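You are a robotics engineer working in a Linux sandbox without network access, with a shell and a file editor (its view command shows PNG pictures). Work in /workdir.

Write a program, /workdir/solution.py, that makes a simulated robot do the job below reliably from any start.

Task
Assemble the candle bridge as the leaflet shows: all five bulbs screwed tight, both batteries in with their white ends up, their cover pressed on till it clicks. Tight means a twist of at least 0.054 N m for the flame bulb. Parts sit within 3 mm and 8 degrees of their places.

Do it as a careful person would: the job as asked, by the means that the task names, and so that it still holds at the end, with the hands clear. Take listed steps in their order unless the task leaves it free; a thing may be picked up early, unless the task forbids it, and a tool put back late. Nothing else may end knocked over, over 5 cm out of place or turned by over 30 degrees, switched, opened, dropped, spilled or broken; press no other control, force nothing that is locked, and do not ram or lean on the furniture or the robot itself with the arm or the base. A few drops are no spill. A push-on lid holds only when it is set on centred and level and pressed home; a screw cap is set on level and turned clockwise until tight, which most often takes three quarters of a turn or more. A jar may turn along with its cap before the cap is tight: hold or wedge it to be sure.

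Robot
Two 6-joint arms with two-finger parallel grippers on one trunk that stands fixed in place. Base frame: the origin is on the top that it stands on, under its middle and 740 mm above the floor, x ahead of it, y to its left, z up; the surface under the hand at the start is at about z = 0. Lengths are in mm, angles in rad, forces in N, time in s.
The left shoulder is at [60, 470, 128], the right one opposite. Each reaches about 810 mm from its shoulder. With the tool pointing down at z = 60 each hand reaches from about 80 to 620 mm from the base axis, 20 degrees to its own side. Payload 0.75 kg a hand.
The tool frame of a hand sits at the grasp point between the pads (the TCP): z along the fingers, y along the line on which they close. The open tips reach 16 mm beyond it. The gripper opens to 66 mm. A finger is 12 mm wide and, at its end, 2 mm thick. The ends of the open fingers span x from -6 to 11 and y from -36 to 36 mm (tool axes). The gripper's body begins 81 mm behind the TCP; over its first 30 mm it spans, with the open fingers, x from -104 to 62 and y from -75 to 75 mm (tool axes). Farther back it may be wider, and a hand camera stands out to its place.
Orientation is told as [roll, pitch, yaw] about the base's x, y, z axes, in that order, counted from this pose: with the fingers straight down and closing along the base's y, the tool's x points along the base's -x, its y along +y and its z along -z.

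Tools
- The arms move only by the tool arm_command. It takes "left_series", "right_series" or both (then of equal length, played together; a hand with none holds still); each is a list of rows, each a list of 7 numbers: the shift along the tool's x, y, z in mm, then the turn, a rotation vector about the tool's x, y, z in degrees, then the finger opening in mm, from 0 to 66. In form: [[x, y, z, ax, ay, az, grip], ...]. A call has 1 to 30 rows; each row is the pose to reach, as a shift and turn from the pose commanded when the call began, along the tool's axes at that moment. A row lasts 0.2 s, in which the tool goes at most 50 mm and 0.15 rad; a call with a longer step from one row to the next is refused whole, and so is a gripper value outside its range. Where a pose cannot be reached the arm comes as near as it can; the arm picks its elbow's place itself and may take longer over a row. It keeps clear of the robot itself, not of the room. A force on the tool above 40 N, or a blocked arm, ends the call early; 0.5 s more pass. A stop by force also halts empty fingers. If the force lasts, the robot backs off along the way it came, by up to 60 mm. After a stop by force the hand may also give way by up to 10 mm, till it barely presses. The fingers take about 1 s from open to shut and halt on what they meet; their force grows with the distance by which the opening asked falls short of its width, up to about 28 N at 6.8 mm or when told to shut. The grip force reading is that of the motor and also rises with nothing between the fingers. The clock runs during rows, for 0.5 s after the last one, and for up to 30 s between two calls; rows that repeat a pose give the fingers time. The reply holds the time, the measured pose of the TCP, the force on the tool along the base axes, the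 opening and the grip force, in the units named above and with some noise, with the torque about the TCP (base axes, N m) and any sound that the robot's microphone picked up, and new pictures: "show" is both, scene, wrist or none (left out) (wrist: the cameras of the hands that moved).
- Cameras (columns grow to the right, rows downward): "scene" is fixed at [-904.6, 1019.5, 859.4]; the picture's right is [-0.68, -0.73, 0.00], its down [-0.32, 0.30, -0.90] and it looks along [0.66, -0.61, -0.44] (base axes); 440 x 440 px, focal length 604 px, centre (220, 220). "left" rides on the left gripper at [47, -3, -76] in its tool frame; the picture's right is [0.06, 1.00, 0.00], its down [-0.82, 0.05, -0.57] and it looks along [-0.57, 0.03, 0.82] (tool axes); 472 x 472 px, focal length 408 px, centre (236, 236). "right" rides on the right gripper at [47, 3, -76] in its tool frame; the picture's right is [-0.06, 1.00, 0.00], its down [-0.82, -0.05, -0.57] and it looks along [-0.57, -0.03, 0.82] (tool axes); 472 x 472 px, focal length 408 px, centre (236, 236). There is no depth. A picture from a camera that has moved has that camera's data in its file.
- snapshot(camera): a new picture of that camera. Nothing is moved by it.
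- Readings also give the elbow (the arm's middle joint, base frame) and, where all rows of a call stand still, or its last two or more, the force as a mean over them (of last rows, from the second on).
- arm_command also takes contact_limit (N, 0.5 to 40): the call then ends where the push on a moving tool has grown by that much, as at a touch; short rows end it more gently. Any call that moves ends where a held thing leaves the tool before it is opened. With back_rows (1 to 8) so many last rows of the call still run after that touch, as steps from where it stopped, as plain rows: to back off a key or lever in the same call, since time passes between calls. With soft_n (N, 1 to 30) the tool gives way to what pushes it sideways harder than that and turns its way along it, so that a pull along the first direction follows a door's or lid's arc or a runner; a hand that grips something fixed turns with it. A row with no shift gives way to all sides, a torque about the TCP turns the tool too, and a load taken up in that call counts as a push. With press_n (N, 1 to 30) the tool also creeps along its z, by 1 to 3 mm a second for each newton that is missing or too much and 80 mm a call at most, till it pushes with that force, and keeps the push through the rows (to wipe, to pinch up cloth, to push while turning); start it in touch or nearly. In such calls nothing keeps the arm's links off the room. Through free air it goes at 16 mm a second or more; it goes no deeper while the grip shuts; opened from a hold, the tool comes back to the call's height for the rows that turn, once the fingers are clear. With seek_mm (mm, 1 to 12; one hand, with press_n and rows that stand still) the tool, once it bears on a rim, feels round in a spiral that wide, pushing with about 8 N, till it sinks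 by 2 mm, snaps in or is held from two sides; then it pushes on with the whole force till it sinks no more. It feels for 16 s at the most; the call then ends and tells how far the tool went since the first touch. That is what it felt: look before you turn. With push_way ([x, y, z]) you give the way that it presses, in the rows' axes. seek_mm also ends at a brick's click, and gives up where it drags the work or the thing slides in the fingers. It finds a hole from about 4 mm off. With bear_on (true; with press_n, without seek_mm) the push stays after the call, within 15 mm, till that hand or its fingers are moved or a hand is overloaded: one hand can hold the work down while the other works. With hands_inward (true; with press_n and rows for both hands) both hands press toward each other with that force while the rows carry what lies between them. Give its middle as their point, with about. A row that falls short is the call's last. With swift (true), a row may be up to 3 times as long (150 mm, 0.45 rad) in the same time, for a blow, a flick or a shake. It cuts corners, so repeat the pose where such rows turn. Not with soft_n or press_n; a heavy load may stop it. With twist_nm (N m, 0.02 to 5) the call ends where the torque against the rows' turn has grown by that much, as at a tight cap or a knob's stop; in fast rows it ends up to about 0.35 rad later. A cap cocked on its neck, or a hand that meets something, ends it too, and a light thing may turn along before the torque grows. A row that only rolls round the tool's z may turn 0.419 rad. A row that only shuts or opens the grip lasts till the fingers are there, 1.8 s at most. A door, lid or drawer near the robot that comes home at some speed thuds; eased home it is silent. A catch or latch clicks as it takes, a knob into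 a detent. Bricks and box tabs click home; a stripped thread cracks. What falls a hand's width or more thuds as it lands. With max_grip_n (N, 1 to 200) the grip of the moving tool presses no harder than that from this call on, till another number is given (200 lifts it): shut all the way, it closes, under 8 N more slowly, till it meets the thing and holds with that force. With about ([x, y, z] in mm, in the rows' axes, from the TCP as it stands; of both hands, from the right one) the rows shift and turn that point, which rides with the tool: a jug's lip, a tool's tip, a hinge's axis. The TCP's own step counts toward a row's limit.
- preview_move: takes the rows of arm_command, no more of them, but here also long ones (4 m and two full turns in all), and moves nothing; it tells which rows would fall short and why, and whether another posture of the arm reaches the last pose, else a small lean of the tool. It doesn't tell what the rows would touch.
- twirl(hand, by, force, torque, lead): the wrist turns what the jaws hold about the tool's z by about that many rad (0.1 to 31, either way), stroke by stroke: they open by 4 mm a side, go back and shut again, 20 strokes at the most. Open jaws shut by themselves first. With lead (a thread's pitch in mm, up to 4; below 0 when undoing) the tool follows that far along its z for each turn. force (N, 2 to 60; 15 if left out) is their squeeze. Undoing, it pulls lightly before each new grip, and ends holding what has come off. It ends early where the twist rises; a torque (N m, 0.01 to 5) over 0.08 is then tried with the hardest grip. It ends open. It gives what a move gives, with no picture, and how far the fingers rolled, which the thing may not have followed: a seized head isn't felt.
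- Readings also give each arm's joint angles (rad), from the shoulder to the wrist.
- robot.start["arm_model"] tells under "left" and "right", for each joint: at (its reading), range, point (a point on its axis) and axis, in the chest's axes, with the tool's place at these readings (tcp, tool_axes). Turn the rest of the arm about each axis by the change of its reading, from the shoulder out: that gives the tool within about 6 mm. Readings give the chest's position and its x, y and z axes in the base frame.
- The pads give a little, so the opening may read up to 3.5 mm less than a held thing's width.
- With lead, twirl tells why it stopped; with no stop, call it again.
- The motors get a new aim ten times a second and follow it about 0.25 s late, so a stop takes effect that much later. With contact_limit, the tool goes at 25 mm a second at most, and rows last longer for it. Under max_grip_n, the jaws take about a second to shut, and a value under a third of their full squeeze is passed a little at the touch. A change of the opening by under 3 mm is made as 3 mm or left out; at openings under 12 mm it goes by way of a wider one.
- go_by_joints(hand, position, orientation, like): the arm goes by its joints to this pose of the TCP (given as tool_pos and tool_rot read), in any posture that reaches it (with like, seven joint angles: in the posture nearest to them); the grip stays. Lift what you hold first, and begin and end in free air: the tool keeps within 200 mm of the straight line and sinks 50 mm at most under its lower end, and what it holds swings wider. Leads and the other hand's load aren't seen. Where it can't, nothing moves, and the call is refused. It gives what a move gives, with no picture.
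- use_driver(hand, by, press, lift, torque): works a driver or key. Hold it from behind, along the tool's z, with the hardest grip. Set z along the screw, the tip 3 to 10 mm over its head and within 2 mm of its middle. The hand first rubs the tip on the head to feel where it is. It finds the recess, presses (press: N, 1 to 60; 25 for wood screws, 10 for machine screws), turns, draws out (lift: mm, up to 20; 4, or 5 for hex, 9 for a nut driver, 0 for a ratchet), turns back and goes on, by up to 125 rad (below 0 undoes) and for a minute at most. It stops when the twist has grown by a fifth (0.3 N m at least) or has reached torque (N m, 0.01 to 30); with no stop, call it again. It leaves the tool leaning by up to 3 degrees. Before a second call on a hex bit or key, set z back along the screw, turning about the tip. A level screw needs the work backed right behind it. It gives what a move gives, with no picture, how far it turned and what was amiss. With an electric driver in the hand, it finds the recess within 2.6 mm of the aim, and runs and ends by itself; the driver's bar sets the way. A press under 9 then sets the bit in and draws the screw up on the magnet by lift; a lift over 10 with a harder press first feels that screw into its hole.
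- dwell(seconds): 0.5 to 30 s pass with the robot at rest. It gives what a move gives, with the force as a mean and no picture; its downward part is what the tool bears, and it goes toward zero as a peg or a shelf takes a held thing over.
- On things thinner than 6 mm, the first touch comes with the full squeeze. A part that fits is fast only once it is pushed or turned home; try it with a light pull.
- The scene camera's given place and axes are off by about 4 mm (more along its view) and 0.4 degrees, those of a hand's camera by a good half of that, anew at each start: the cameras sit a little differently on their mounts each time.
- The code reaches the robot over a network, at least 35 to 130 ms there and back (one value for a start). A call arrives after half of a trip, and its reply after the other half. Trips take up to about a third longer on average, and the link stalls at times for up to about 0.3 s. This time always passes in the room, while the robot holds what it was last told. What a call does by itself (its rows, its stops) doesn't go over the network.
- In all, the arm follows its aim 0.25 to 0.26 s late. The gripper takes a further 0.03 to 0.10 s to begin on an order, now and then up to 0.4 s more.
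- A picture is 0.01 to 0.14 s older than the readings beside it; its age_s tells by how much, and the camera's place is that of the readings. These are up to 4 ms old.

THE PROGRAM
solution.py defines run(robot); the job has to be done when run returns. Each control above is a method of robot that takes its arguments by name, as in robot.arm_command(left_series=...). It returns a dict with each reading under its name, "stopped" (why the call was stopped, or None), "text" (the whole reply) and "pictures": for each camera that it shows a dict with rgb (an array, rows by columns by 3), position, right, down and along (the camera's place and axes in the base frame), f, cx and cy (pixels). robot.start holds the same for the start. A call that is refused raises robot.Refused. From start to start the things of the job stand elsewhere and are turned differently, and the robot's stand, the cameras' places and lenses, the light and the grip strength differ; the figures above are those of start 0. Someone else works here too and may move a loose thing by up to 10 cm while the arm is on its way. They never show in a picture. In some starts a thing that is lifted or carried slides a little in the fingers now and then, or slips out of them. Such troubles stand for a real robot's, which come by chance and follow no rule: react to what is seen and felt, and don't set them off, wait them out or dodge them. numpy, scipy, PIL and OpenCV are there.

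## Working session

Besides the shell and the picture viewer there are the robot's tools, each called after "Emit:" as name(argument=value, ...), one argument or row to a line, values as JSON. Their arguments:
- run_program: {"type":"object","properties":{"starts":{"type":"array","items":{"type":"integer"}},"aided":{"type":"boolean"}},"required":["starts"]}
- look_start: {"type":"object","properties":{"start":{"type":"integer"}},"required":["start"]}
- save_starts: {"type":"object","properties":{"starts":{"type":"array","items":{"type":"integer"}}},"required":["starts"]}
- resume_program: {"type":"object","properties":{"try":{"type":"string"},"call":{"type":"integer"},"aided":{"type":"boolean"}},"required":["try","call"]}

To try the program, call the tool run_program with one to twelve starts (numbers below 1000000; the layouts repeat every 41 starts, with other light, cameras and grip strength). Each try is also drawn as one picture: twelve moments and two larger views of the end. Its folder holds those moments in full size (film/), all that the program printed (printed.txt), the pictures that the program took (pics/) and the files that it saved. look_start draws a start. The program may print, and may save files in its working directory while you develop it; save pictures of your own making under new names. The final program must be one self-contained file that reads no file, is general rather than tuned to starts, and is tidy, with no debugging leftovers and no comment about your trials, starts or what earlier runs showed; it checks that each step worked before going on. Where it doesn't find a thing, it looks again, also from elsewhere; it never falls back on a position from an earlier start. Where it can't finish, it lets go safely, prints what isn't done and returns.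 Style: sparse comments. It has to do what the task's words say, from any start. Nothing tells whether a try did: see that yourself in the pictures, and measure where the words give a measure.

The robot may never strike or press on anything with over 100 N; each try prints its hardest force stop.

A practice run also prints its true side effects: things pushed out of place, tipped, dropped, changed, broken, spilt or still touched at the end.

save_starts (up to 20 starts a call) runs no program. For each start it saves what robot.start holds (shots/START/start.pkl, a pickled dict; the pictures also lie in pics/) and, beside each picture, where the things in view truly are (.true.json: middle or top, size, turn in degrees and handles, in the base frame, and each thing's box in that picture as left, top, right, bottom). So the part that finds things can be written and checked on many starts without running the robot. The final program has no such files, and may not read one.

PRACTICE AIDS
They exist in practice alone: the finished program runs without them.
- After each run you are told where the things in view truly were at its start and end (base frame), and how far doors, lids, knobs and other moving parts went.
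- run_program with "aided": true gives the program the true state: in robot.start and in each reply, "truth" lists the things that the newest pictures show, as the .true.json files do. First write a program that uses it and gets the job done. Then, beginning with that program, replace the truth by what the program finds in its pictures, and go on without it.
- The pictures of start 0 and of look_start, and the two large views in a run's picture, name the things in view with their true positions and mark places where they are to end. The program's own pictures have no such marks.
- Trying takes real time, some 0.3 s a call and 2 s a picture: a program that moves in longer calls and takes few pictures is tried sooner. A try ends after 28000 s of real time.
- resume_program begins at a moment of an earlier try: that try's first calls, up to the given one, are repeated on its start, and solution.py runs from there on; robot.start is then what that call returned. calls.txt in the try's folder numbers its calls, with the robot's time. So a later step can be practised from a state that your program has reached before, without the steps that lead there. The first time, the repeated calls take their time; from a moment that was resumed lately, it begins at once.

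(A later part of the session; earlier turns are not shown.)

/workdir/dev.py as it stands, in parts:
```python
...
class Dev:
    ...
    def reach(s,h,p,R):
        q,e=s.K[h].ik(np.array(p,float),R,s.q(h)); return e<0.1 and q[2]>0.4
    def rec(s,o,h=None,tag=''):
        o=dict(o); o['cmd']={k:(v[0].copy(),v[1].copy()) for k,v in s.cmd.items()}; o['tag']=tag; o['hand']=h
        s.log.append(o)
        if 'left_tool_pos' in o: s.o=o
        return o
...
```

View /workdir/v/a.png

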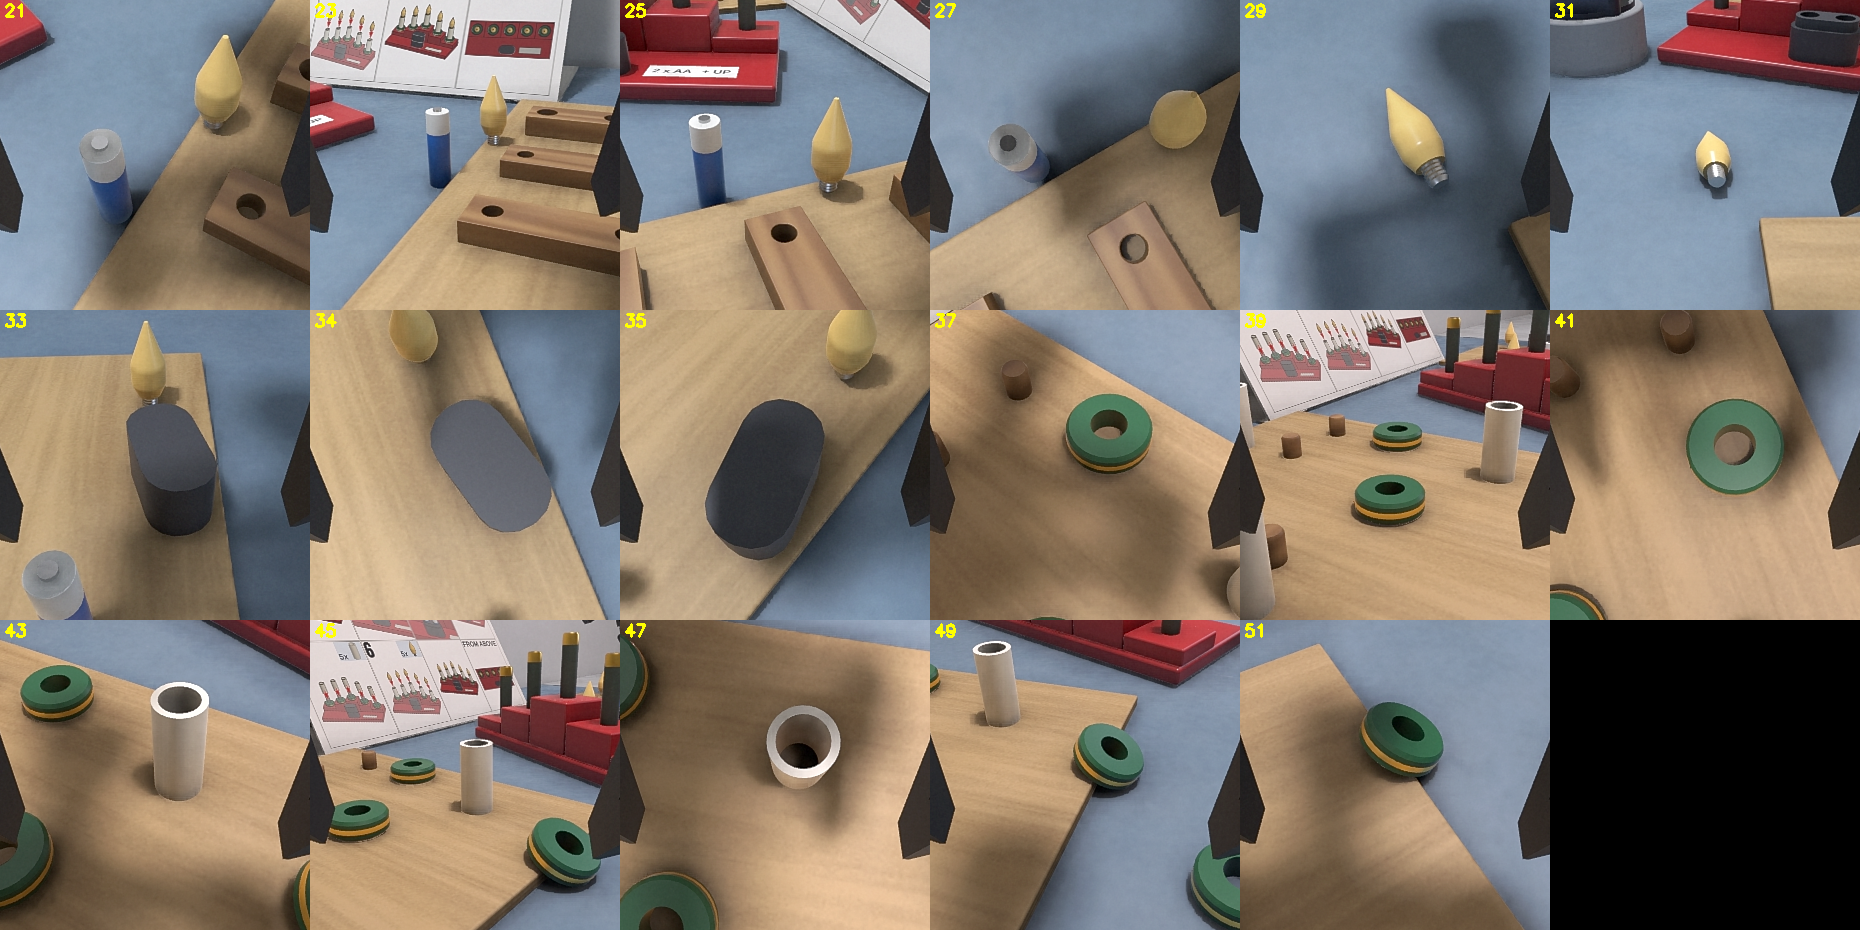

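```bash
cd /workdir; mkdir -p src; cat > src/a_base.py <<'E'
"""Assemble the candle bridge: batteries, cover, collars, sleeves, bulbs.

Lengths are in mm and angles in rad. A pose is a 4x4 matrix.
"""
import itertools

import cv2
import numpy as np
from scipy.optimize import least_squares
from scipy.spatial.transform import Rotation

PI = np.pi
DEG = PI / 180
UP = np.array([0., 0., 1.])
EX = np.array([1., 0., 0.])


class Trouble(Exception):
    """A step did not go as planned."""


# ---------------------------------------------------------------- geometry

def rot(v):
    return cv2.Rodrigues(np.asarray(v, float))[0]


def rotvec(R):
    return Rotation.from_matrix(R).as_rotvec()


def rz(a):
    c, s = np.cos(a), np.sin(a)
    return np.array([[c, -s, 0], [s, c, 0], [0, 0, 1]])


def ry(a):
    c, s = np.cos(a), np.sin(a)
    return np.array([[c, 0, s], [0, 1, 0], [-s, 0, c]])


def pose(p=(0, 0, 0), R=None):
    T = np.eye(4)
    T[:3, 3] = p
    if R is not None:
        T[:3, :3] = R
    return T


def inv(T):
    return pose(-T[:3, :3].T @ T[:3, 3], T[:3, :3].T)


def apply(T, P):
    return np.asarray(P, float) @ T[:3, :3].T + T[:3, 3]


def shifted(T, d):
    return pose(T[:3, 3] + d, T[:3, :3])


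def raised(T, dz):
    return shifted(T, dz * UP)


def norm(v):
    return np.linalg.norm(v, axis=-1)


def unit(v):
    return np.asarray(v) / max(norm(v), 1e-9)


def wrap(a):
    return (a + PI) % (2 * PI) - PI


def heading(v):
    return np.arctan2(v[1], v[0])


def angle(a, b):
    return np.arccos(np.clip(np.dot(a, b), -1, 1))


def swing(a, b):
    """The smallest rotation that takes direction a to b."""
    axis = np.cross(a, b)
    return rot((unit(axis) if norm(axis) > 1e-6 else EX) * angle(a, b))


def hand_turn(yaw, tilt=0., roll=0.):
    """Fingers down, the camera facing along yaw; a tilt above 0 makes it look more downward."""
    return rz(yaw) @ ry(tilt) @ rot(roll * EX) @ np.diag([-1., 1, -1])


# -------------------------------------------------------------- kinematics

UPPER, FORE, HAND = np.array([59.55, 300.]), 300., 199.75
LIMITS = np.array([[-3.0, 3.0], [-1.2, 1.15], [.42, 2.75], [-2.0, 2.0], [.22, 2.15], [-2.98, 2.98]])


class Chain:
    """Nominal kinematics of one arm."""

    def __init__(self, side):
        self.sign = -1. if side == 'left' else 1.
        self.shoulder = np.array([60., -470 * self.sign, 128.])

    def forward(self, q):
        s = self.sign
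        waist = rz(s * q[0])
        fore = waist @ ry(q[1] + q[2])
        R = fore @ rz(s * q[3]) @ ry(q[4]) @ rz(s * q[5])
        elbow = self.shoulder + waist @ ry(q[1]) @ [UPPER[0], 0, UPPER[1]]
        return pose(elbow + FORE * fore[:, 2] + HAND * R[:, 2], R)

    def inverse(self, T, near=None):
        """Joint angles with the elbow up, or None where the pose is out of reach."""
        s = self.sign
        w = T[:3, 3] - HAND * T[:3, 2] - self.shoulder
        d, upper = norm(w), norm(UPPER)
        c = (d * d - upper ** 2 - FORE ** 2) / (2 * upper * FORE)
        if abs(c) > 1:
            return None
        bend, lean = np.arccos(c), np.arctan2(*UPPER)
        q2 = np.arctan2(norm(w[:2]), w[2]) - np.arctan2(FORE * np.sin(bend), upper + FORE * c) - lean
        W = (rz(heading(w)) @ ry(q2 + bend + lean)).T @ T[:3, :3]
        q = np.array([s * heading(w), q2, bend + lean, s * np.arctan2(W[1, 2], W[0, 2]),
                      np.arccos(np.clip(W[2, 2], -1, 1)), s * np.arctan2(W[2, 1], -W[2, 0])])
        if near is not None:
            q[5] = near[5] + wrap(q[5] - near[5])
        return q

    def jacobian(self, q):
        T = self.forward(q)
        return np.array([difference(self.forward(q + d), T) for d in np.eye(6) * 1e-4]).T * 1e4


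def difference(A, B):
    """Shift and rotation vector from pose B to pose A."""
    return np.r_[A[:3, 3] - B[:3, 3], rotvec(A[:3, :3] @ B[:3, :3].T)]


def loads(q):
    """Measures of the weight that shoulder and elbow bear."""
    fore = np.sin(q[1] + q[2])
    return (UPPER @ [np.cos(q[1]), np.sin(q[1])] + FORE * fore) / 400, fore


def lead(q, way):
    """How far the command must be ahead of the joints to move them this way against sag and friction."""
    load = loads(q)[0]
    sag = np.array([0, .15 - 1.25 * load, -.37, 0, 0, 0])
    friction = np.array([.14, .35 + .63 * load, .36, .13, .15, .14])
    return (sag + way * friction) * DEG
E
cat > src/d_arm.py <<'E'


# ------------------------------------------------------------------ motion

class Arm:
    """One arm, moved in true coordinates through its calibration."""

    def __init__(self, robot, side):
        self.robot, self.side = robot, side
        self.chain = Chain(side)
        self.offsets = np.zeros(6)
        s = self.chain.sign
        self.mount = self.nominal_mount = pose((47.1, 2.8 * s, -75.9), rz(.0599 * s) @ ry(-.6129) @ rz(PI / 2))
        self.gain = np.ones(3)
        self.opening = 66.
        self.held = None
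        self.read(robot.start)
        self.command = self.q + lead(self.q, 0)

    def read(self, reply):
        self.reply = reply
        q = np.delete(np.array(reply[self.side + '_joint angles'], float), 2)
        T = pose(reply[self.side + '_tool_pos'],
                 Rotation.from_euler('xyz', reply[self.side + '_tool_rot']).as_matrix() @ hand_turn(0))
        weight = np.repeat([.006, 1.], 3)
        A = np.vstack([self.chain.jacobian(q) * weight[:, None], np.eye(6)])
        b = np.r_[difference(T, self.chain.forward(q)) * weight, np.zeros(6)]
        self.q = q + np.linalg.lstsq(A, b, rcond=None)[0]
        self.width = reply[self.side + '_grip_width']
        self.force = np.array(reply[self.side + '_force'], float)

    def tool_at(self, q):
        return self.chain.forward(q + self.offsets)

    @property
    def tool(self):
        return self.tool_at(self.q)

    def joints_for(self, T, near=None):
        q = self.chain.inverse(T, near)
        if q is None:
            return None
        q = q - self.offsets
        return q if ((q >= LIMITS[:, 0]) & (q <= LIMITS[:, 1])).all() else None

    def send(self, commands, **options):
        """Play joint commands as rows; tells whether they all ran."""
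        show = options.pop('show', 'none')
        todo = list(commands)
        while todo:
            start = self.chain.forward(self.command)
            rows, last, q = [], start, self.command
            while todo and len(rows) < 30:
                for share in (1, .5, .25, .1, .03):
                    aim = q + (todo[0] - q) * share
                    T = self.chain.forward(aim)
                    step = inv(last) @ T
                    turn = rotvec(step[:3, :3])
                    rolls = norm(turn[:2]) < 1e-6 and norm(step[:3, 3]) < 1e-6
                    if norm(step[:3, 3]) < 47 and norm(turn) < (.41 if rolls else .147):
                        break
                row = inv(start) @ T
                turn = rotvec(row[:3, :3])
                if norm(turn) > 2.6:
                    break
                rows.append([float(v) for v in np.r_[row[:3, 3], turn / DEG, self.opening].round(4)])
                last, q = T, aim
                if share == 1:
                    todo.pop(0)
            reply = self.robot.arm_command(**{self.side + '_series': rows}, show='none' if todo else show, **options)
            self.read(reply)
            self.command = q
            if reply['stopped']:
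                if 'commanded pose is now the measured' in reply['stopped']:
                    self.command = self.q.copy()
                else:
                    self.command = self.q + lead(self.q, 0)
                return False
        return True

    def follow(self, path, free=True, rest=0, **options):
        """Take the joints along a path, one point a row. In free air, what is left over corrects later moves."""
        path = np.array(path)
        ways = np.clip(np.diff(np.vstack([self.q, path]), axis=0) / (.02 * DEG), -1, 1)
        commands = [q + lead(q, way) for q, way in zip(path, ways)]
        preload = self.q + lead(self.q, ways[0])
        if abs(preload - self.command).max() > .3 * DEG:
            commands.insert(0, preload)
        done = self.send(commands + commands[-1:] * rest, **options)
        if done and free:
            self.command = self.command - np.clip(path[-1] - self.q, -.04, .04) * abs(ways[-1])
        return done

    def line(self, A, B, step=6., near=None):
        """Joint path along a straight line, or None if a part of it is out of reach."""
        d = difference(B, A)
        n = int(max(norm(d[:3]) / step, norm(d[3:]) / min(.12, step / 100))) + 1
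        path = [self.q if near is None else near]
        for s in np.arange(1, n + 1) / n:
            path.append(self.joints_for(pose(A[:3, 3] + s * d[:3], rot(s * d[3:]) @ A[:3, :3]), path[-1]))
            if path[-1] is None:
                return None
        return path[1:]

    def move(self, T, step=6., **options):
        path = self.line(self.tool, T, step)
        if path is None:
            raise Trouble('out of reach')
        return self.follow(path, **options)

    def paced(self, points, step=38.):
        """Rows along a chain of joint points, easing in and out."""
        points = np.array([self.q] + list(points))
        poses = [self.chain.forward(q) for q in points]
        gaps = np.array([difference(b, a) for a, b in zip(poses, poses[1:])])
        cost = np.r_[0, np.cumsum(np.maximum(norm(gaps[:, :3]) / step, norm(gaps[:, 3:]) / .138) + 1e-6)]
        n = int(np.ceil(cost[-1] + 1.2))
        pace = np.ones(n)
        pace[0], pace[-1] = .5, .3
        at = np.cumsum(pace) / pace.sum() * cost[-1]
        return np.array([np.interp(at, cost, column) for column in points.T]).T

    def grip(self, opening, force=None, **options):
        self.opening = float(opening)
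        if force:
            options['max_grip_n'] = force
        self.send([self.command] * 2, **options)
E
cat > src/rec.py <<'E'


import pickle as _pickle, time as _time, traceback as _tb
class Recorder:
    def __init__(s, robot):
        s._r = robot; s.start = robot.start; s.Refused = robot.Refused; s.log = [('start', {}, robot.start)]
    def __getattr__(s, name):
        def call(**kw):
            try: o = getattr(s._r, name)(**kw)
            except s.Refused as e:
                s.log.append((name, kw, str(e))); raise
            s.log.append((name, kw, o)); return o
        return call
    def save(s):
        _pickle.dump(s.log, open('log.pkl', 'wb'))
np.set_printoptions(precision=2, suppress=True, linewidth=170)
E
cat > src/x_collect.py <<'E'


def run(robot):
    robot = Recorder(robot)
    try: collect(robot)
    finally: robot.save()
BODY = np.array([(x, y, z) for x in (-104, 62) for y in (-75, 75) for z in (-81, -140)] + [(0, -36, 16), (0, 36, 16)])
def safe(T):
    P = apply(T, BODY)
    return P[:, 2].min() > 165 and (P[:, 0] < 370 + .7 * P[:, 2]).all() and (norm(P[:, :2]) > 70).all() and norm(T[:2,3])>140
def goto(arm, q, **kw):
    pts = [arm.q + (q - arm.q) * s for s in np.linspace(0, 1, 9)[1:]]
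    arm.follow(arm.paced(pts), **kw)
    print(arm.side, 'err', difference(arm.tool, arm.tool_at(q)) * [1, 1, 1, 57, 57, 57], arm.reply['stopped'], arm.reply['clock'])
def view(arm, target, dist, yaw, tilt, roll=0):
    R = hand_turn(yaw, tilt, roll); C = pose(R=R) @ arm.mount
    return pose(np.array(target) - C[:3, 2] * dist - C[:3, 3], R)
def pathsafe(arm, a, b): return all(safe(arm.tool_at(a + (b - a) * s)) for s in np.linspace(0, 1, 8)[1:])
def collect(robot):
    arms = [Arm(robot, s) for s in ('left', 'right')]
    B = [t for t in robot.start['truth'] if t['name'] == 'candle bridge'][0]['centre']
    rng = np.random.default_rng(int(B[0]))
    park = lambda a: a.joints_for(pose((270, -a.chain.sign * 330, 230), hand_turn(0)))
    goto(arms[1], park(arms[1]))
    for arm in arms:
        s = arm.chain.sign
        def look(target, dists, yaws, tilts, roll):
            for k in range(400):
                radial = heading(np.array(target) - arm.chain.shoulder)
                T = view(arm, target, rng.uniform(*dists), radial + rng.uniform(*yaws) + rng.normal() * k * .01, rng.uniform(*tilts), rng.normal() * roll)
                q = arm.joints_for(T)
                if q is not None and pathsafe(arm, arm.q, q):
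                    goto(arm, q, rest=1, show='wrist'); return
            print('no view', target)
        look((280, -15, 30), (340, 380), (-.2, .2), (0, .2), 0)
        for y in (-1.6, -.9, -.3, .4, 1, 1.7):
            look((B[0], B[1], 50), (240, 340), (y - .2, y + .2), (-.4, .6), .15)
        for t in ((470, 230), (460, 420), (270, 400), (290, 210), (120, 240)):
            look((t[0], -s * t[1], 10), (300, 340), (-.4, .4), (.05, .3), 0)
        goto(arm, park(arm))
E
cat > build.sh <<'E'
#!/bin/bash
# usage: build.sh tail.py
cd /workdir; cat src/[a-h]_*.py > core.py; cat core.py src/rec.py src/$1 > solution.py; python3 -m py_compile solution.py
E
chmod +x build.sh; ./build.sh x_collect.py; python3 -c "
from core import *
import pickle
np.set_printoptions(precision=4,suppress=True)
class R: start=pickle.load(open('shots/0/start.pkl','rb'))
for s in('left','right'):
    a=Arm(R,s); print(a.q,a.tool[:3,3],R.start[s+'_tool_pos'],a.joints_for(a.tool)-a.q); print(a.mount[:3,:3].T)
"
```

```text
[0.9536 0.5777 0.7173 0.0003 1.8622 0.9513] [348.9105  62.828  228.7464] [348.8, 62.9, 228.7] [ 0.  0. -0.  0.  0.  0.]
[[ 0.0599  0.9982  0.    ]
 [-0.8165  0.049  -0.5752]
 [-0.5742  0.0344  0.818 ]]
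[ 0.8585  0.0159  1.2736 -0.0022  1.863   0.8554] [ 289.2859 -205.1101  310.5527] [289.3, -205.1, 310.5] [-0.  0.  0.  0.  0. -0.]
[[-0.0599  0.9982  0.    ]
 [-0.8165 -0.049  -0.5752]
 [-0.5742 -0.0344  0.818 ]]
```

```bash
cd /workdir && ls && cat build.sh && cat src/a_base.py src/d_arm.py src/rec.py src/x_collect.py
```

```text
__pycache__
ba0.py
ba1.pkl
ba1.py
build.sh
core.py
dev.py
err0.py
err1.py
fr.py
hull.py
kin.py
montage.py
pics
runs
shots
solution.py
src
start0
stats.py
t.py
v
vis0.py
#!/bin/bash
# usage: build.sh tail.py
cd /workdir; cat src/[a-h]_*.py > core.py; cat core.py src/rec.py src/$1 > solution.py; python3 -m py_compile solution.py
"""Assemble the candle bridge: batteries, cover, collars, sleeves, bulbs.

Lengths are in mm and angles in rad. A pose is a 4x4 matrix.
"""
import itertools

import cv2
import numpy as np
from scipy.optimize import least_squares
from scipy.spatial.transform import Rotation

PI = np.pi
DEG = PI / 180
UP = np.array([0., 0., 1.])
EX = np.array([1., 0., 0.])


class Trouble(Exception):
    """A step did not go as planned."""


# ---------------------------------------------------------------- geometry

def rot(v):
    return cv2.Rodrigues(np.asarray(v, float))[0]


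def rotvec(R):
    return Rotation.from_matrix(R).as_rotvec()


def rz(a):
    c, s = np.cos(a), np.sin(a)
    return np.array([[c, -s, 0], [s, c, 0], [0, 0, 1]])


def ry(a):
    c, s = np.cos(a), np.sin(a)
    return np.array([[c, 0, s], [0, 1, 0], [-s, 0, c]])


def pose(p=(0, 0, 0), R=None):
    T = np.eye(4)
    T[:3, 3] = p
    if R is not None:
        T[:3, :3] = R
    return T


def inv(T):
    return pose(-T[:3, :3].T @ T[:3, 3], T[:3, :3].T)


def apply(T, P):
    return np.asarray(P, float) @ T[:3, :3].T + T[:3, 3]


def shifted(T, d):
    return pose(T[:3, 3] + d, T[:3, :3])


def raised(T, dz):
    return shifted(T, dz * UP)


def norm(v):
    return np.linalg.norm(v, axis=-1)


def unit(v):
    return np.asarray(v) / max(norm(v), 1e-9)


def wrap(a):
    return (a + PI) % (2 * PI) - PI


def heading(v):
    return np.arctan2(v[1], v[0])


def angle(a, b):
    return np.arccos(np.clip(np.dot(a, b), -1, 1))


def swing(a, b):
    """The smallest rotation that takes direction a to b."""
    axis = np.cross(a, b)
    return rot((unit(axis) if norm(axis) > 1e-6 else EX) * angle(a, b))


def hand_turn(yaw, tilt=0., roll=0.):
    """Fingers down, the camera facing along yaw; a tilt above 0 makes it look more downward."""
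    return rz(yaw) @ ry(tilt) @ rot(roll * EX) @ np.diag([-1., 1, -1])


# -------------------------------------------------------------- kinematics

UPPER, FORE, HAND = np.array([59.55, 300.]), 300., 199.75
LIMITS = np.array([[-3.0, 3.0], [-1.2, 1.15], [.42, 2.75], [-2.0, 2.0], [.22, 2.15], [-2.98, 2.98]])


class Chain:
    """Nominal kinematics of one arm."""

    def __init__(self, side):
        self.sign = -1. if side == 'left' else 1.
        self.shoulder = np.array([60., -470 * self.sign, 128.])

    def forward(self, q):
        s = self.sign
        waist = rz(s * q[0])
        fore = waist @ ry(q[1] + q[2])
        R = fore @ rz(s * q[3]) @ ry(q[4]) @ rz(s * q[5])
        elbow = self.shoulder + waist @ ry(q[1]) @ [UPPER[0], 0, UPPER[1]]
        return pose(elbow + FORE * fore[:, 2] + HAND * R[:, 2], R)

    def inverse(self, T, near=None):
        """Joint angles with the elbow up, or None where the pose is out of reach."""
        s = self.sign
        w = T[:3, 3] - HAND * T[:3, 2] - self.shoulder
        d, upper = norm(w), norm(UPPER)
        c = (d * d - upper ** 2 - FORE ** 2) / (2 * upper * FORE)
        if abs(c) > 1:
            return None
        bend, lean = np.arccos(c), np.arctan2(*UPPER)
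        q2 = np.arctan2(norm(w[:2]), w[2]) - np.arctan2(FORE * np.sin(bend), upper + FORE * c) - lean
        W = (rz(heading(w)) @ ry(q2 + bend + lean)).T @ T[:3, :3]
        q = np.array([s * heading(w), q2, bend + lean, s * np.arctan2(W[1, 2], W[0, 2]),
                      np.arccos(np.clip(W[2, 2], -1, 1)), s * np.arctan2(W[2, 1], -W[2, 0])])
        if near is not None:
            q[5] = near[5] + wrap(q[5] - near[5])
        return q

    def jacobian(self, q):
        T = self.forward(q)
        return np.array([difference(self.forward(q + d), T) for d in np.eye(6) * 1e-4]).T * 1e4


def difference(A, B):
    """Shift and rotation vector from pose B to pose A."""
    return np.r_[A[:3, 3] - B[:3, 3], rotvec(A[:3, :3] @ B[:3, :3].T)]


def loads(q):
    """Measures of the weight that shoulder and elbow bear."""
    fore = np.sin(q[1] + q[2])
    return (UPPER @ [np.cos(q[1]), np.sin(q[1])] + FORE * fore) / 400, fore


def lead(q, way):
    """How far the command must be ahead of the joints to move them this way against sag and friction."""
    load = loads(q)[0]
    sag = np.array([0, .15 - 1.25 * load, -.37, 0, 0, 0])
    friction = np.array([.14, .35 + .63 * load, .36, .13, .15, .14])
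    return (sag + way * friction) * DEG


# ------------------------------------------------------------------ motion

class Arm:
    """One arm, moved in true coordinates through its calibration."""

    def __init__(self, robot, side):
        self.robot, self.side = robot, side
        self.chain = Chain(side)
        self.offsets = np.zeros(6)
        s = self.chain.sign
        self.mount = self.nominal_mount = pose((47.1, 2.8 * s, -75.9), rz(.0599 * s) @ ry(-.6129) @ rz(PI / 2))
        self.gain = np.ones(3)
        self.opening = 66.
        self.held = None
        self.read(robot.start)
        self.command = self.q + lead(self.q, 0)

    def read(self, reply):
        self.reply = reply
        q = np.delete(np.array(reply[self.side + '_joint angles'], float), 2)
        T = pose(reply[self.side + '_tool_pos'],
                 Rotation.from_euler('xyz', reply[self.side + '_tool_rot']).as_matrix() @ hand_turn(0))
        weight = np.repeat([.006, 1.], 3)
        A = np.vstack([self.chain.jacobian(q) * weight[:, None], np.eye(6)])
        b = np.r_[difference(T, self.chain.forward(q)) * weight, np.zeros(6)]
        self.q = q + np.linalg.lstsq(A, b, rcond=None)[0]
        self.width = reply[self.side + '_grip_width']
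        self.force = np.array(reply[self.side + '_force'], float)

    def tool_at(self, q):
        return self.chain.forward(q + self.offsets)

    @property
    def tool(self):
        return self.tool_at(self.q)

    def joints_for(self, T, near=None):
        q = self.chain.inverse(T, near)
        if q is None:
            return None
        q = q - self.offsets
        return q if ((q >= LIMITS[:, 0]) & (q <= LIMITS[:, 1])).all() else None

    def send(self, commands, **options):
        """Play joint commands as rows; tells whether they all ran."""
        show = options.pop('show', 'none')
        todo = list(commands)
        while todo:
            start = self.chain.forward(self.command)
            rows, last, q = [], start, self.command
            while todo and len(rows) < 30:
                for share in (1, .5, .25, .1, .03):
                    aim = q + (todo[0] - q) * share
                    T = self.chain.forward(aim)
                    step = inv(last) @ T
                    turn = rotvec(step[:3, :3])
                    rolls = norm(turn[:2]) < 1e-6 and norm(step[:3, 3]) < 1e-6
                    if norm(step[:3, 3]) < 47 and norm(turn) < (.41 if rolls else .147):
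                        break
                row = inv(start) @ T
                turn = rotvec(row[:3, :3])
                if norm(turn) > 2.6:
                    break
                rows.append([float(v) for v in np.r_[row[:3, 3], turn / DEG, self.opening].round(4)])
                last, q = T, aim
                if share == 1:
                    todo.pop(0)
            reply = self.robot.arm_command(**{self.side + '_series': rows}, show='none' if todo else show, **options)
            self.read(reply)
            self.command = q
            if reply['stopped']:
                if 'commanded pose is now the measured' in reply['stopped']:
                    self.command = self.q.copy()
                else:
                    self.command = self.q + lead(self.q, 0)
                return False
        return True

    def follow(self, path, free=True, rest=0, **options):
        """Take the joints along a path, one point a row. In free air, what is left over corrects later moves."""
        path = np.array(path)
        ways = np.clip(np.diff(np.vstack([self.q, path]), axis=0) / (.02 * DEG), -1, 1)
        commands = [q + lead(q, way) for q, way in zip(path, ways)]
        preload = self.q + lead(self.q, ways[0])
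        if abs(preload - self.command).max() > .3 * DEG:
            commands.insert(0, preload)
        done = self.send(commands + commands[-1:] * rest, **options)
        if done and free:
            self.command = self.command - np.clip(path[-1] - self.q, -.04, .04) * abs(ways[-1])
        return done

    def line(self, A, B, step=6., near=None):
        """Joint path along a straight line, or None if a part of it is out of reach."""
        d = difference(B, A)
        n = int(max(norm(d[:3]) / step, norm(d[3:]) / min(.12, step / 100))) + 1
        path = [self.q if near is None else near]
        for s in np.arange(1, n + 1) / n:
            path.append(self.joints_for(pose(A[:3, 3] + s * d[:3], rot(s * d[3:]) @ A[:3, :3]), path[-1]))
            if path[-1] is None:
                return None
        return path[1:]

    def move(self, T, step=6., **options):
        path = self.line(self.tool, T, step)
        if path is None:
            raise Trouble('out of reach')
        return self.follow(path, **options)

    def paced(self, points, step=38.):
        """Rows along a chain of joint points, easing in and out."""
        points = np.array([self.q] + list(points))
        poses = [self.chain.forward(q) for q in points]
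        gaps = np.array([difference(b, a) for a, b in zip(poses, poses[1:])])
        cost = np.r_[0, np.cumsum(np.maximum(norm(gaps[:, :3]) / step, norm(gaps[:, 3:]) / .138) + 1e-6)]
        n = int(np.ceil(cost[-1] + 1.2))
        pace = np.ones(n)
        pace[0], pace[-1] = .5, .3
        at = np.cumsum(pace) / pace.sum() * cost[-1]
        return np.array([np.interp(at, cost, column) for column in points.T]).T

    def grip(self, opening, force=None, **options):
        self.opening = float(opening)
        if force:
            options['max_grip_n'] = force
        self.send([self.command] * 2, **options)


import pickle as _pickle, time as _time, traceback as _tb
class Recorder:
    def __init__(s, robot):
        s._r = robot; s.start = robot.start; s.Refused = robot.Refused; s.log = [('start', {}, robot.start)]
    def __getattr__(s, name):
        def call(**kw):
            try: o = getattr(s._r, name)(**kw)
            except s.Refused as e:
                s.log.append((name, kw, str(e))); raise
            s.log.append((name, kw, o)); return o
        return call
    def save(s):
        _pickle.dump(s.log, open('log.pkl', 'wb'))
np.set_printoptions(precision=2, suppress=True, linewidth=170)


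def run(robot):
    robot = Recorder(robot)
    try: collect(robot)
    finally: robot.save()
BODY = np.array([(x, y, z) for x in (-104, 62) for y in (-75, 75) for z in (-81, -140)] + [(0, -36, 16), (0, 36, 16)])
def safe(T):
    P = apply(T, BODY)
    return P[:, 2].min() > 165 and (P[:, 0] < 370 + .7 * P[:, 2]).all() and (norm(P[:, :2]) > 70).all() and norm(T[:2,3])>140
def goto(arm, q, **kw):
    pts = [arm.q + (q - arm.q) * s for s in np.linspace(0, 1, 9)[1:]]
    arm.follow(arm.paced(pts), **kw)
    print(arm.side, 'err', difference(arm.tool, arm.tool_at(q)) * [1, 1, 1, 57, 57, 57], arm.reply['stopped'], arm.reply['clock'])
def view(arm, target, dist, yaw, tilt, roll=0):
    R = hand_turn(yaw, tilt, roll); C = pose(R=R) @ arm.mount
    return pose(np.array(target) - C[:3, 2] * dist - C[:3, 3], R)
def pathsafe(arm, a, b): return all(safe(arm.tool_at(a + (b - a) * s)) for s in np.linspace(0, 1, 8)[1:])
def collect(robot):
    arms = [Arm(robot, s) for s in ('left', 'right')]
    B = [t for t in robot.start['truth'] if t['name'] == 'candle bridge'][0]['centre']
    rng = np.random.default_rng(int(B[0]))
    park = lambda a: a.joints_for(pose((270, -a.chain.sign * 330, 230), hand_turn(0)))
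    goto(arms[1], park(arms[1]))
    for arm in arms:
        s = arm.chain.sign
        def look(target, dists, yaws, tilts, roll):
            for k in range(400):
                radial = heading(np.array(target) - arm.chain.shoulder)
                T = view(arm, target, rng.uniform(*dists), radial + rng.uniform(*yaws) + rng.normal() * k * .01, rng.uniform(*tilts), rng.normal() * roll)
                q = arm.joints_for(T)
                if q is not None and pathsafe(arm, arm.q, q):
                    goto(arm, q, rest=1, show='wrist'); return
            print('no view', target)
        look((280, -15, 30), (340, 380), (-.2, .2), (0, .2), 0)
        for y in (-1.6, -.9, -.3, .4, 1, 1.7):
            look((B[0], B[1], 50), (240, 340), (y - .2, y + .2), (-.4, .6), .15)
        for t in ((470, 230), (460, 420), (270, 400), (290, 210), (120, 240)):
            look((t[0], -s * t[1], 10), (300, 340), (-.4, .4), (.05, .3), 0)
        goto(arm, park(arm))
```

```bash
cd /workdir && cat hull.py ba1.py montage.py vis0.py
```

```text
import numpy as np, cv2
from kin import *
F,C,N=408.3,236.,472
def ring(r,z,x=0,y=0,n=40):
    a=np.arange(n)*2*np.pi/n; return np.c_[x+r*np.cos(a),y+r*np.sin(a),np.full(n,z)]
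def lathe(prof,x=0,y=0): return np.vstack([ring(r,z,x,y) for r,z in prof])
SPH=np.array([(np.cos(a)*np.cos(e),np.sin(a)*np.cos(e),np.sin(e)) for a in np.linspace(0,np.pi/2,4) for e in np.linspace(0,np.pi/2,4)])
def block(lo,hi,r):
    c=(np.array(lo)+hi)/2; h=(np.array(hi)-lo)/2-r
    return np.vstack([c+np.array([a,b,d])*(h+r*SPH) for a in(-1,1) for b in(-1,1) for d in(-1,1)])
def stadium(hx,r,zs,y=0): return np.vstack([ring(r,z,s*(hx-r),y) for z in zs for s in(-1,1)])
def project(X): return X[...,:2]/X[...,2:]*F+C-0.5
def outline(solids,R,t,step=5,mask=None):
    "solids: list of (pts,mat) in painting order"
    lab=np.zeros((N,N),np.uint8); hulls=[]
    for k,(P,mat) in enumerate(solids):
        X=P@R.T+t
        if X[:,2].min()<15: continue
        uv=project(X)
        if (uv.max(0)<0).any() or (uv.min(0)>N).any(): continue
        i=cv2.convexHull(uv.astype(np.float32),returnPoints=False).ravel()
        cv2.fillConvexPoly(lab,np.int32(np.round(uv[i]*16)),k+1,8,4); hulls.append((k,i,uv,X[:,2]))
    if mask is not None: lab[mask]=255
    out=[]
    for k,i,uv,z in hulls:
        j=np.roll(i,-1); d=uv[j]-uv[i]; l=np.linalg.norm(d,axis=1); s=np.r_[0,np.cumsum(l)]
        a=np.arange(step/2,s[-1],step); e=np.searchsorted(s,a)-1; f=(a-s[e])/l[e]
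        u=uv[i[e]]+d[e]*f[:,None]; n=np.c_[d[e,1],-d[e,0]]/l[e,None]
        f=f/z[j[e]]/(f/z[j[e]]+(1-f)/z[i[e]])
        ok=(u>6).all(1)&(u<N-7).all(1)
        u,n,e,f=u[ok],n[ok],e[ok],f[ok]
        at=lambda w:lab[tuple(np.int32(np.round(u+w*n)).T[::-1])]
        a,b=at(-1.5),at(2)
        ok=(a==k+1)&(b<k+1)&(at(-4)!=255)&(at(5)!=255)
        out.append(np.c_[np.full(len(u),k),i[e],j[e],f,u,n,b.astype(int)-1][ok])
    return (np.vstack(out) if out else np.zeros((0,9))),lab
def points(solids,S):
    off=np.r_[0,np.cumsum([len(s[0]) for s in solids])]; A=np.vstack([s[0] for s in solids])
    k=S[:,0].astype(int); f=S[:,3:4]
    return A[off[k]+S[:,1].astype(int)]*(1-f)+A[off[k]+S[:,2].astype(int)]*f
def profiles(im,u,n,rng,h=0.5):
    ts=np.arange(-rng,rng+h/2,h); tg=n[:,::-1]*[1,-1]; acc=0
    for w in(-1.2,0,1.2):
        g=(u[:,None]+n[:,None]*ts[:,None]+w*tg[:,None]).astype(np.float32)
        acc=acc+cv2.remap(im,g[...,0],g[...,1],cv2.INTER_LINEAR,borderMode=cv2.BORDER_REPLICATE)
    return ts,acc/3
def bridge(m,eye):
    py=m['py']
    S=[(block((-m['bx'],m['by0'],m['b0']),(m['bx'],m['by1'],m['bz']),m['br']),'red')]
    S.append((np.array([(x,y,m['lz']) for x in(m['l0'],m['l1']) for y in(m['ly0'],m['ly1'])]),'white'))
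    cols=[]
    for k in range(-2,3):
        x=m['pitch']*k; h=m['h0']-m['dh']*abs(k); top=m['top']-m['dh']*abs(k)
        cols.append(((x,py),[(block((x-m['sw'],m['sf'],m['bz']),(x+m['sw'],m['sb'],h),m['br']),'red'),
            (lathe([(m['pr'],h),(m['pr'],top-m['bl'])],x,py),'post'),
            (lathe([(m['pr2'],top-m['bl']),(m['pr2'],top-m['ch']),(m['pr3'],top)],x,py),'brass'),
            (ring(m['hr'],top,x,py),'hole')]))
    cols.append(((0,m['wy']),[(stadium(m['hx'],m['hy'],(m['bz'],m['hz']),m['wy']),'dark'),(stadium(m['lx'],m['ly'],(m['hz'],m['wz']),m['wy']),'dark')]+[(ring(m['wr'],m['wz'],s*m['wx'],m['wy']),'well') for s in(-1,1)]))
    return S,cols
def ordered(S,cols,eye):
    o=sorted(range(5),key=lambda k:-abs(cols[k][0][0]-eye[0]))
    o=o+[5] if eye[1]<0 else [5]+o
    return S+[s for k in o for s in cols[k][1]]
from hull import *
from vis0 import campose
from montage import montage
import pickle,sys
np.set_printoptions(precision=2,suppress=True,linewidth=170)
L=pickle.load(open('runs/006_start0/log.pkl','rb'))
M=dict(pitch=56,py=30,dh=18,h0=64,top=128,sw=27.7,sf=4.5,sb=55.6,bz=14,lz=14.2,b0=0,br=2,wx=13.5,wy=-37,wz=49,l0=40.5,l1=112,ly0=-47.5,ly1=-27,bx=140,by0=-60,by1=60,pr=7.3,pr2=7.5,pr3=6.3,ch=2,bl=14,hr=4.8,hx=27.5,hy=15,hz=43,lx=25,ly=12.5,wr=7.6)
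Rb=rot([0,0,np.radians(-23)]); tb=np.array([213,-21,0])
V=[]
fm={}
for h in('left','right'):
    g=np.max([o['pictures'][h]['rgb'].max(2) for o in L[1:] if h in o['pictures']],axis=0)
    fm[h]=cv2.dilate((cv2.GaussianBlur(g,(5,5),0)<100).astype(np.uint8),np.ones((9,9)))>0
for i,o in enumerate(L):
    h=o.get('hand')
    if h in o['pictures']:
        c=o['pictures'][h]; p,R=campose(c)
        p=p+([-6,0,0] if h=='right' else [0,2,4]); R=rot(np.radians([2.1,.3,2.9] if h=='right' else [1.7,-1.2,-3]))@R
        V.append(dict(i=i,h=h,im=c['rgb'].astype(np.float32),R=R.T@Rb,t=R.T@(tb-p)))
def solids(m,v): return ordered(*bridge(m,None),v['eye'])
def measure(v,rng,m):
    v['eye']=-v['R'].T@v['t']; so=solids(m,v)
    S,lab=outline(so,v['R'],v['t'],4,fm[v['h']])
    mat=np.array([s[1] for s in so]+['bg']); a=mat[S[:,0].astype(int)]; b=mat[S[:,8].astype(int)]
    ok=a!=b; S,a,b=S[ok],a[ok],b[ok]
    ts,Pf=profiles(v['im'],S[:,4:6],S[:,6:8],rng+1)
    G=Pf[:,2:]-Pf[:,:-2]; ts=ts[1:-1]
    g=np.linalg.norm(G,axis=2)
    red=(a=='red')|((b=='red')&(a!='white'))
    gr=(G@np.array([1,-.6,-.4]))*np.where(a=='red',-1,1)[:,None]
    g=np.where(red[:,None],gr,g)
    sc=np.sqrt(np.maximum(g,0))*np.exp(-0.5*(ts/rng)**2)
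    pk=np.zeros_like(g,bool); pk[:,1:-1]=(g[:,1:-1]>=g[:,2:])&(g[:,1:-1]>g[:,:-2])
    k=np.clip((sc*pk).argmax(1),1,len(ts)-2); r=np.arange(len(k))
    d=ts[k]+0.25*(g[r,k-1]-g[r,k+1])/np.minimum(g[r,k-1]-2*g[r,k]+g[r,k+1],-1e-3)
    ok=pk[r,k]&(g[r,k]>6)
    v['S']=S[ok]; v['u']=(S[:,4:6]+S[:,6:8]*d[:,None])[ok]; v['a']=a[ok]; v['b']=b[ok]
def resid(v,m,jac=False):
    X=points(solids(m,v),v['S'])@v['R'].T+v['t']; n=v['S'][:,6:8]
    r=((project(X)-v['u'])*n).sum(1)
    if not jac: return r
    g=np.c_[n,-(n*X[:,:2]).sum(1)/X[:,2]]*F/X[:,2:]
    return r,np.c_[g,np.cross(X,g)]
def upd(v,d): Q=rot(d[3:]); v['R']=Q@v['R']; v['t']=Q@v['t']+d[:3]
if __name__=='__main__':
  for v in V:
    for rng in (16,14,12,8,6,4,3):
        measure(v,rng,M)
        for _ in range(4):
            r,J=resid(v,M,True); w=1/(1+(r/(rng/4))**2)
            upd(v,-np.linalg.solve(J.T@(J*w[:,None])+np.diag([.1]*3+[1e4]*3),J.T@(w*r)))
  free=[k for k in M if k not in('bx','by0','top')]
  for it in range(6):
    A=np.eye(len(free))*1.0; b=np.zeros(len(free)); keep=[]
    for v in V:
        measure(v,2.5,M); r,J=resid(v,M,True); w=1/(1+(r/0.5)**2)
        Jm=np.array([(resid(v,{**M,k:M[k]+.01})-r)/.01 for k in free]).T
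        H=np.linalg.inv(J.T@(J*w[:,None])); B=J.T@(Jm*w[:,None]); gv=J.T@(w*r)
        A+=Jm.T@(Jm*w[:,None])-B.T@H@B; b+=Jm.T@(w*r)-B.T@H@gv; keep.append((H,B,gv)); v['q']=(len(r),np.median(abs(r)),np.mean(abs(r)<1))
    d=-np.linalg.solve(A,b)
    for k,x in zip(free,d): M[k]+=x
    for v,(H,B,gv) in zip(V,keep): upd(v,-H@(gv+B@d))
  print({k:round(float(x),2) for k,x in M.items()})
  print(np.array([v['q'] for v in V]).T)
  pickle.dump((M,[(v['i'],v['h'],v['R'],v['t']) for v in V]),open('ba1.pkl','wb'))
  ims=[]
  for v in [V[6],V[30]]:
    im=cv2.resize(v['im'][:,:,::-1].astype(np.uint8),None,fx=2,fy=2,interpolation=cv2.INTER_CUBIC); r=resid(v,M)
    for u,e in zip(v['S'][:,4:6],r): cv2.circle(im,tuple(np.int32((u*2+.5)*16)),20,(0,255,0) if abs(e)<.7 else (255,0,255),-1,16,4)
    ims.append(im[100:750])
  montage(ims,'v/a.png',2)
import sys, cv2, numpy as np
def montage(paths,out,cols=4,scale=1.0,labels=None):
    ims=[]
    for i,p in enumerate(paths):
        im=cv2.imread(p) if isinstance(p,str) else p.copy()
        im=cv2.resize(im,None,fx=scale,fy=scale,interpolation=cv2.INTER_CUBIC if scale>1 else cv2.INTER_AREA)
        if labels: cv2.putText(im,str(labels[i]),(4,16),0,0.55,(0,255,255),2)
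        ims.append(im)
    h=max(i.shape[0] for i in ims); w=max(i.shape[1] for i in ims)
    rows=(len(ims)+cols-1)//cols
    M=np.zeros((rows*h,cols*w,3),np.uint8)
    for k,im in enumerate(ims):
        M[k//cols*h:k//cols*h+im.shape[0],k%cols*w:k%cols*w+im.shape[1]]=im
    cv2.imwrite(out,M)
if __name__=='__main__':
    import os
    montage(sys.argv[4:],sys.argv[1],int(sys.argv[2]),float(sys.argv[3]),[os.path.basename(p)[:-4] for p in sys.argv[4:]])
import numpy as np, cv2, pickle
from kin import *
np.set_printoptions(precision=2,suppress=True,linewidth=170)
def campose(c):
    R=np.array([c['right'],c['down'],c['along']]).T; u,_,vt=np.linalg.svd(R); return np.array(c['position'],float),u@vt
def proj(P,p,R,f=408.3,c=236.):
    X=(np.asarray(P)-p)@R; return X[...,:2]/X[...,2:]*f+c
def circ(c,r,n=24): a=np.linspace(0,2*np.pi,n+1); return np.array(c)+np.c_[r*np.cos(a),r*np.sin(a),0*a]
def box(x0,x1,y0,y1,z0,z1):
    L=[[(x0,y0,z),(x1,y0,z),(x1,y1,z),(x0,y1,z),(x0,y0,z)] for z in (z0,z1)]
    return [np.array(l,float) for l in L]+[np.array([(x,y,z0),(x,y,z1)],float) for x in (x0,x1) for y in (y0,y1)]
def wire():
    W=box(-140,140,-60,60,0,16)
    for k in range(-2,3):
        h=70-18*abs(k); W+=box(56*k-27.5,56*k+27.5,2,58,16,h)+[circ((56*k,30,h+58),7.5),circ((56*k,30,h),7.5)]
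    W+=[circ((x,-32,44),7.5) for x in (-12.5,12.5)]
    return W
def draw(im,W,p,R,s=1,col=(0,255,0)):
    for w in W:
        u=proj(w,p,R); cv2.polylines(im,[np.int32((u*s-0.5)*16)],False,col,1,cv2.LINE_AA,4)
```

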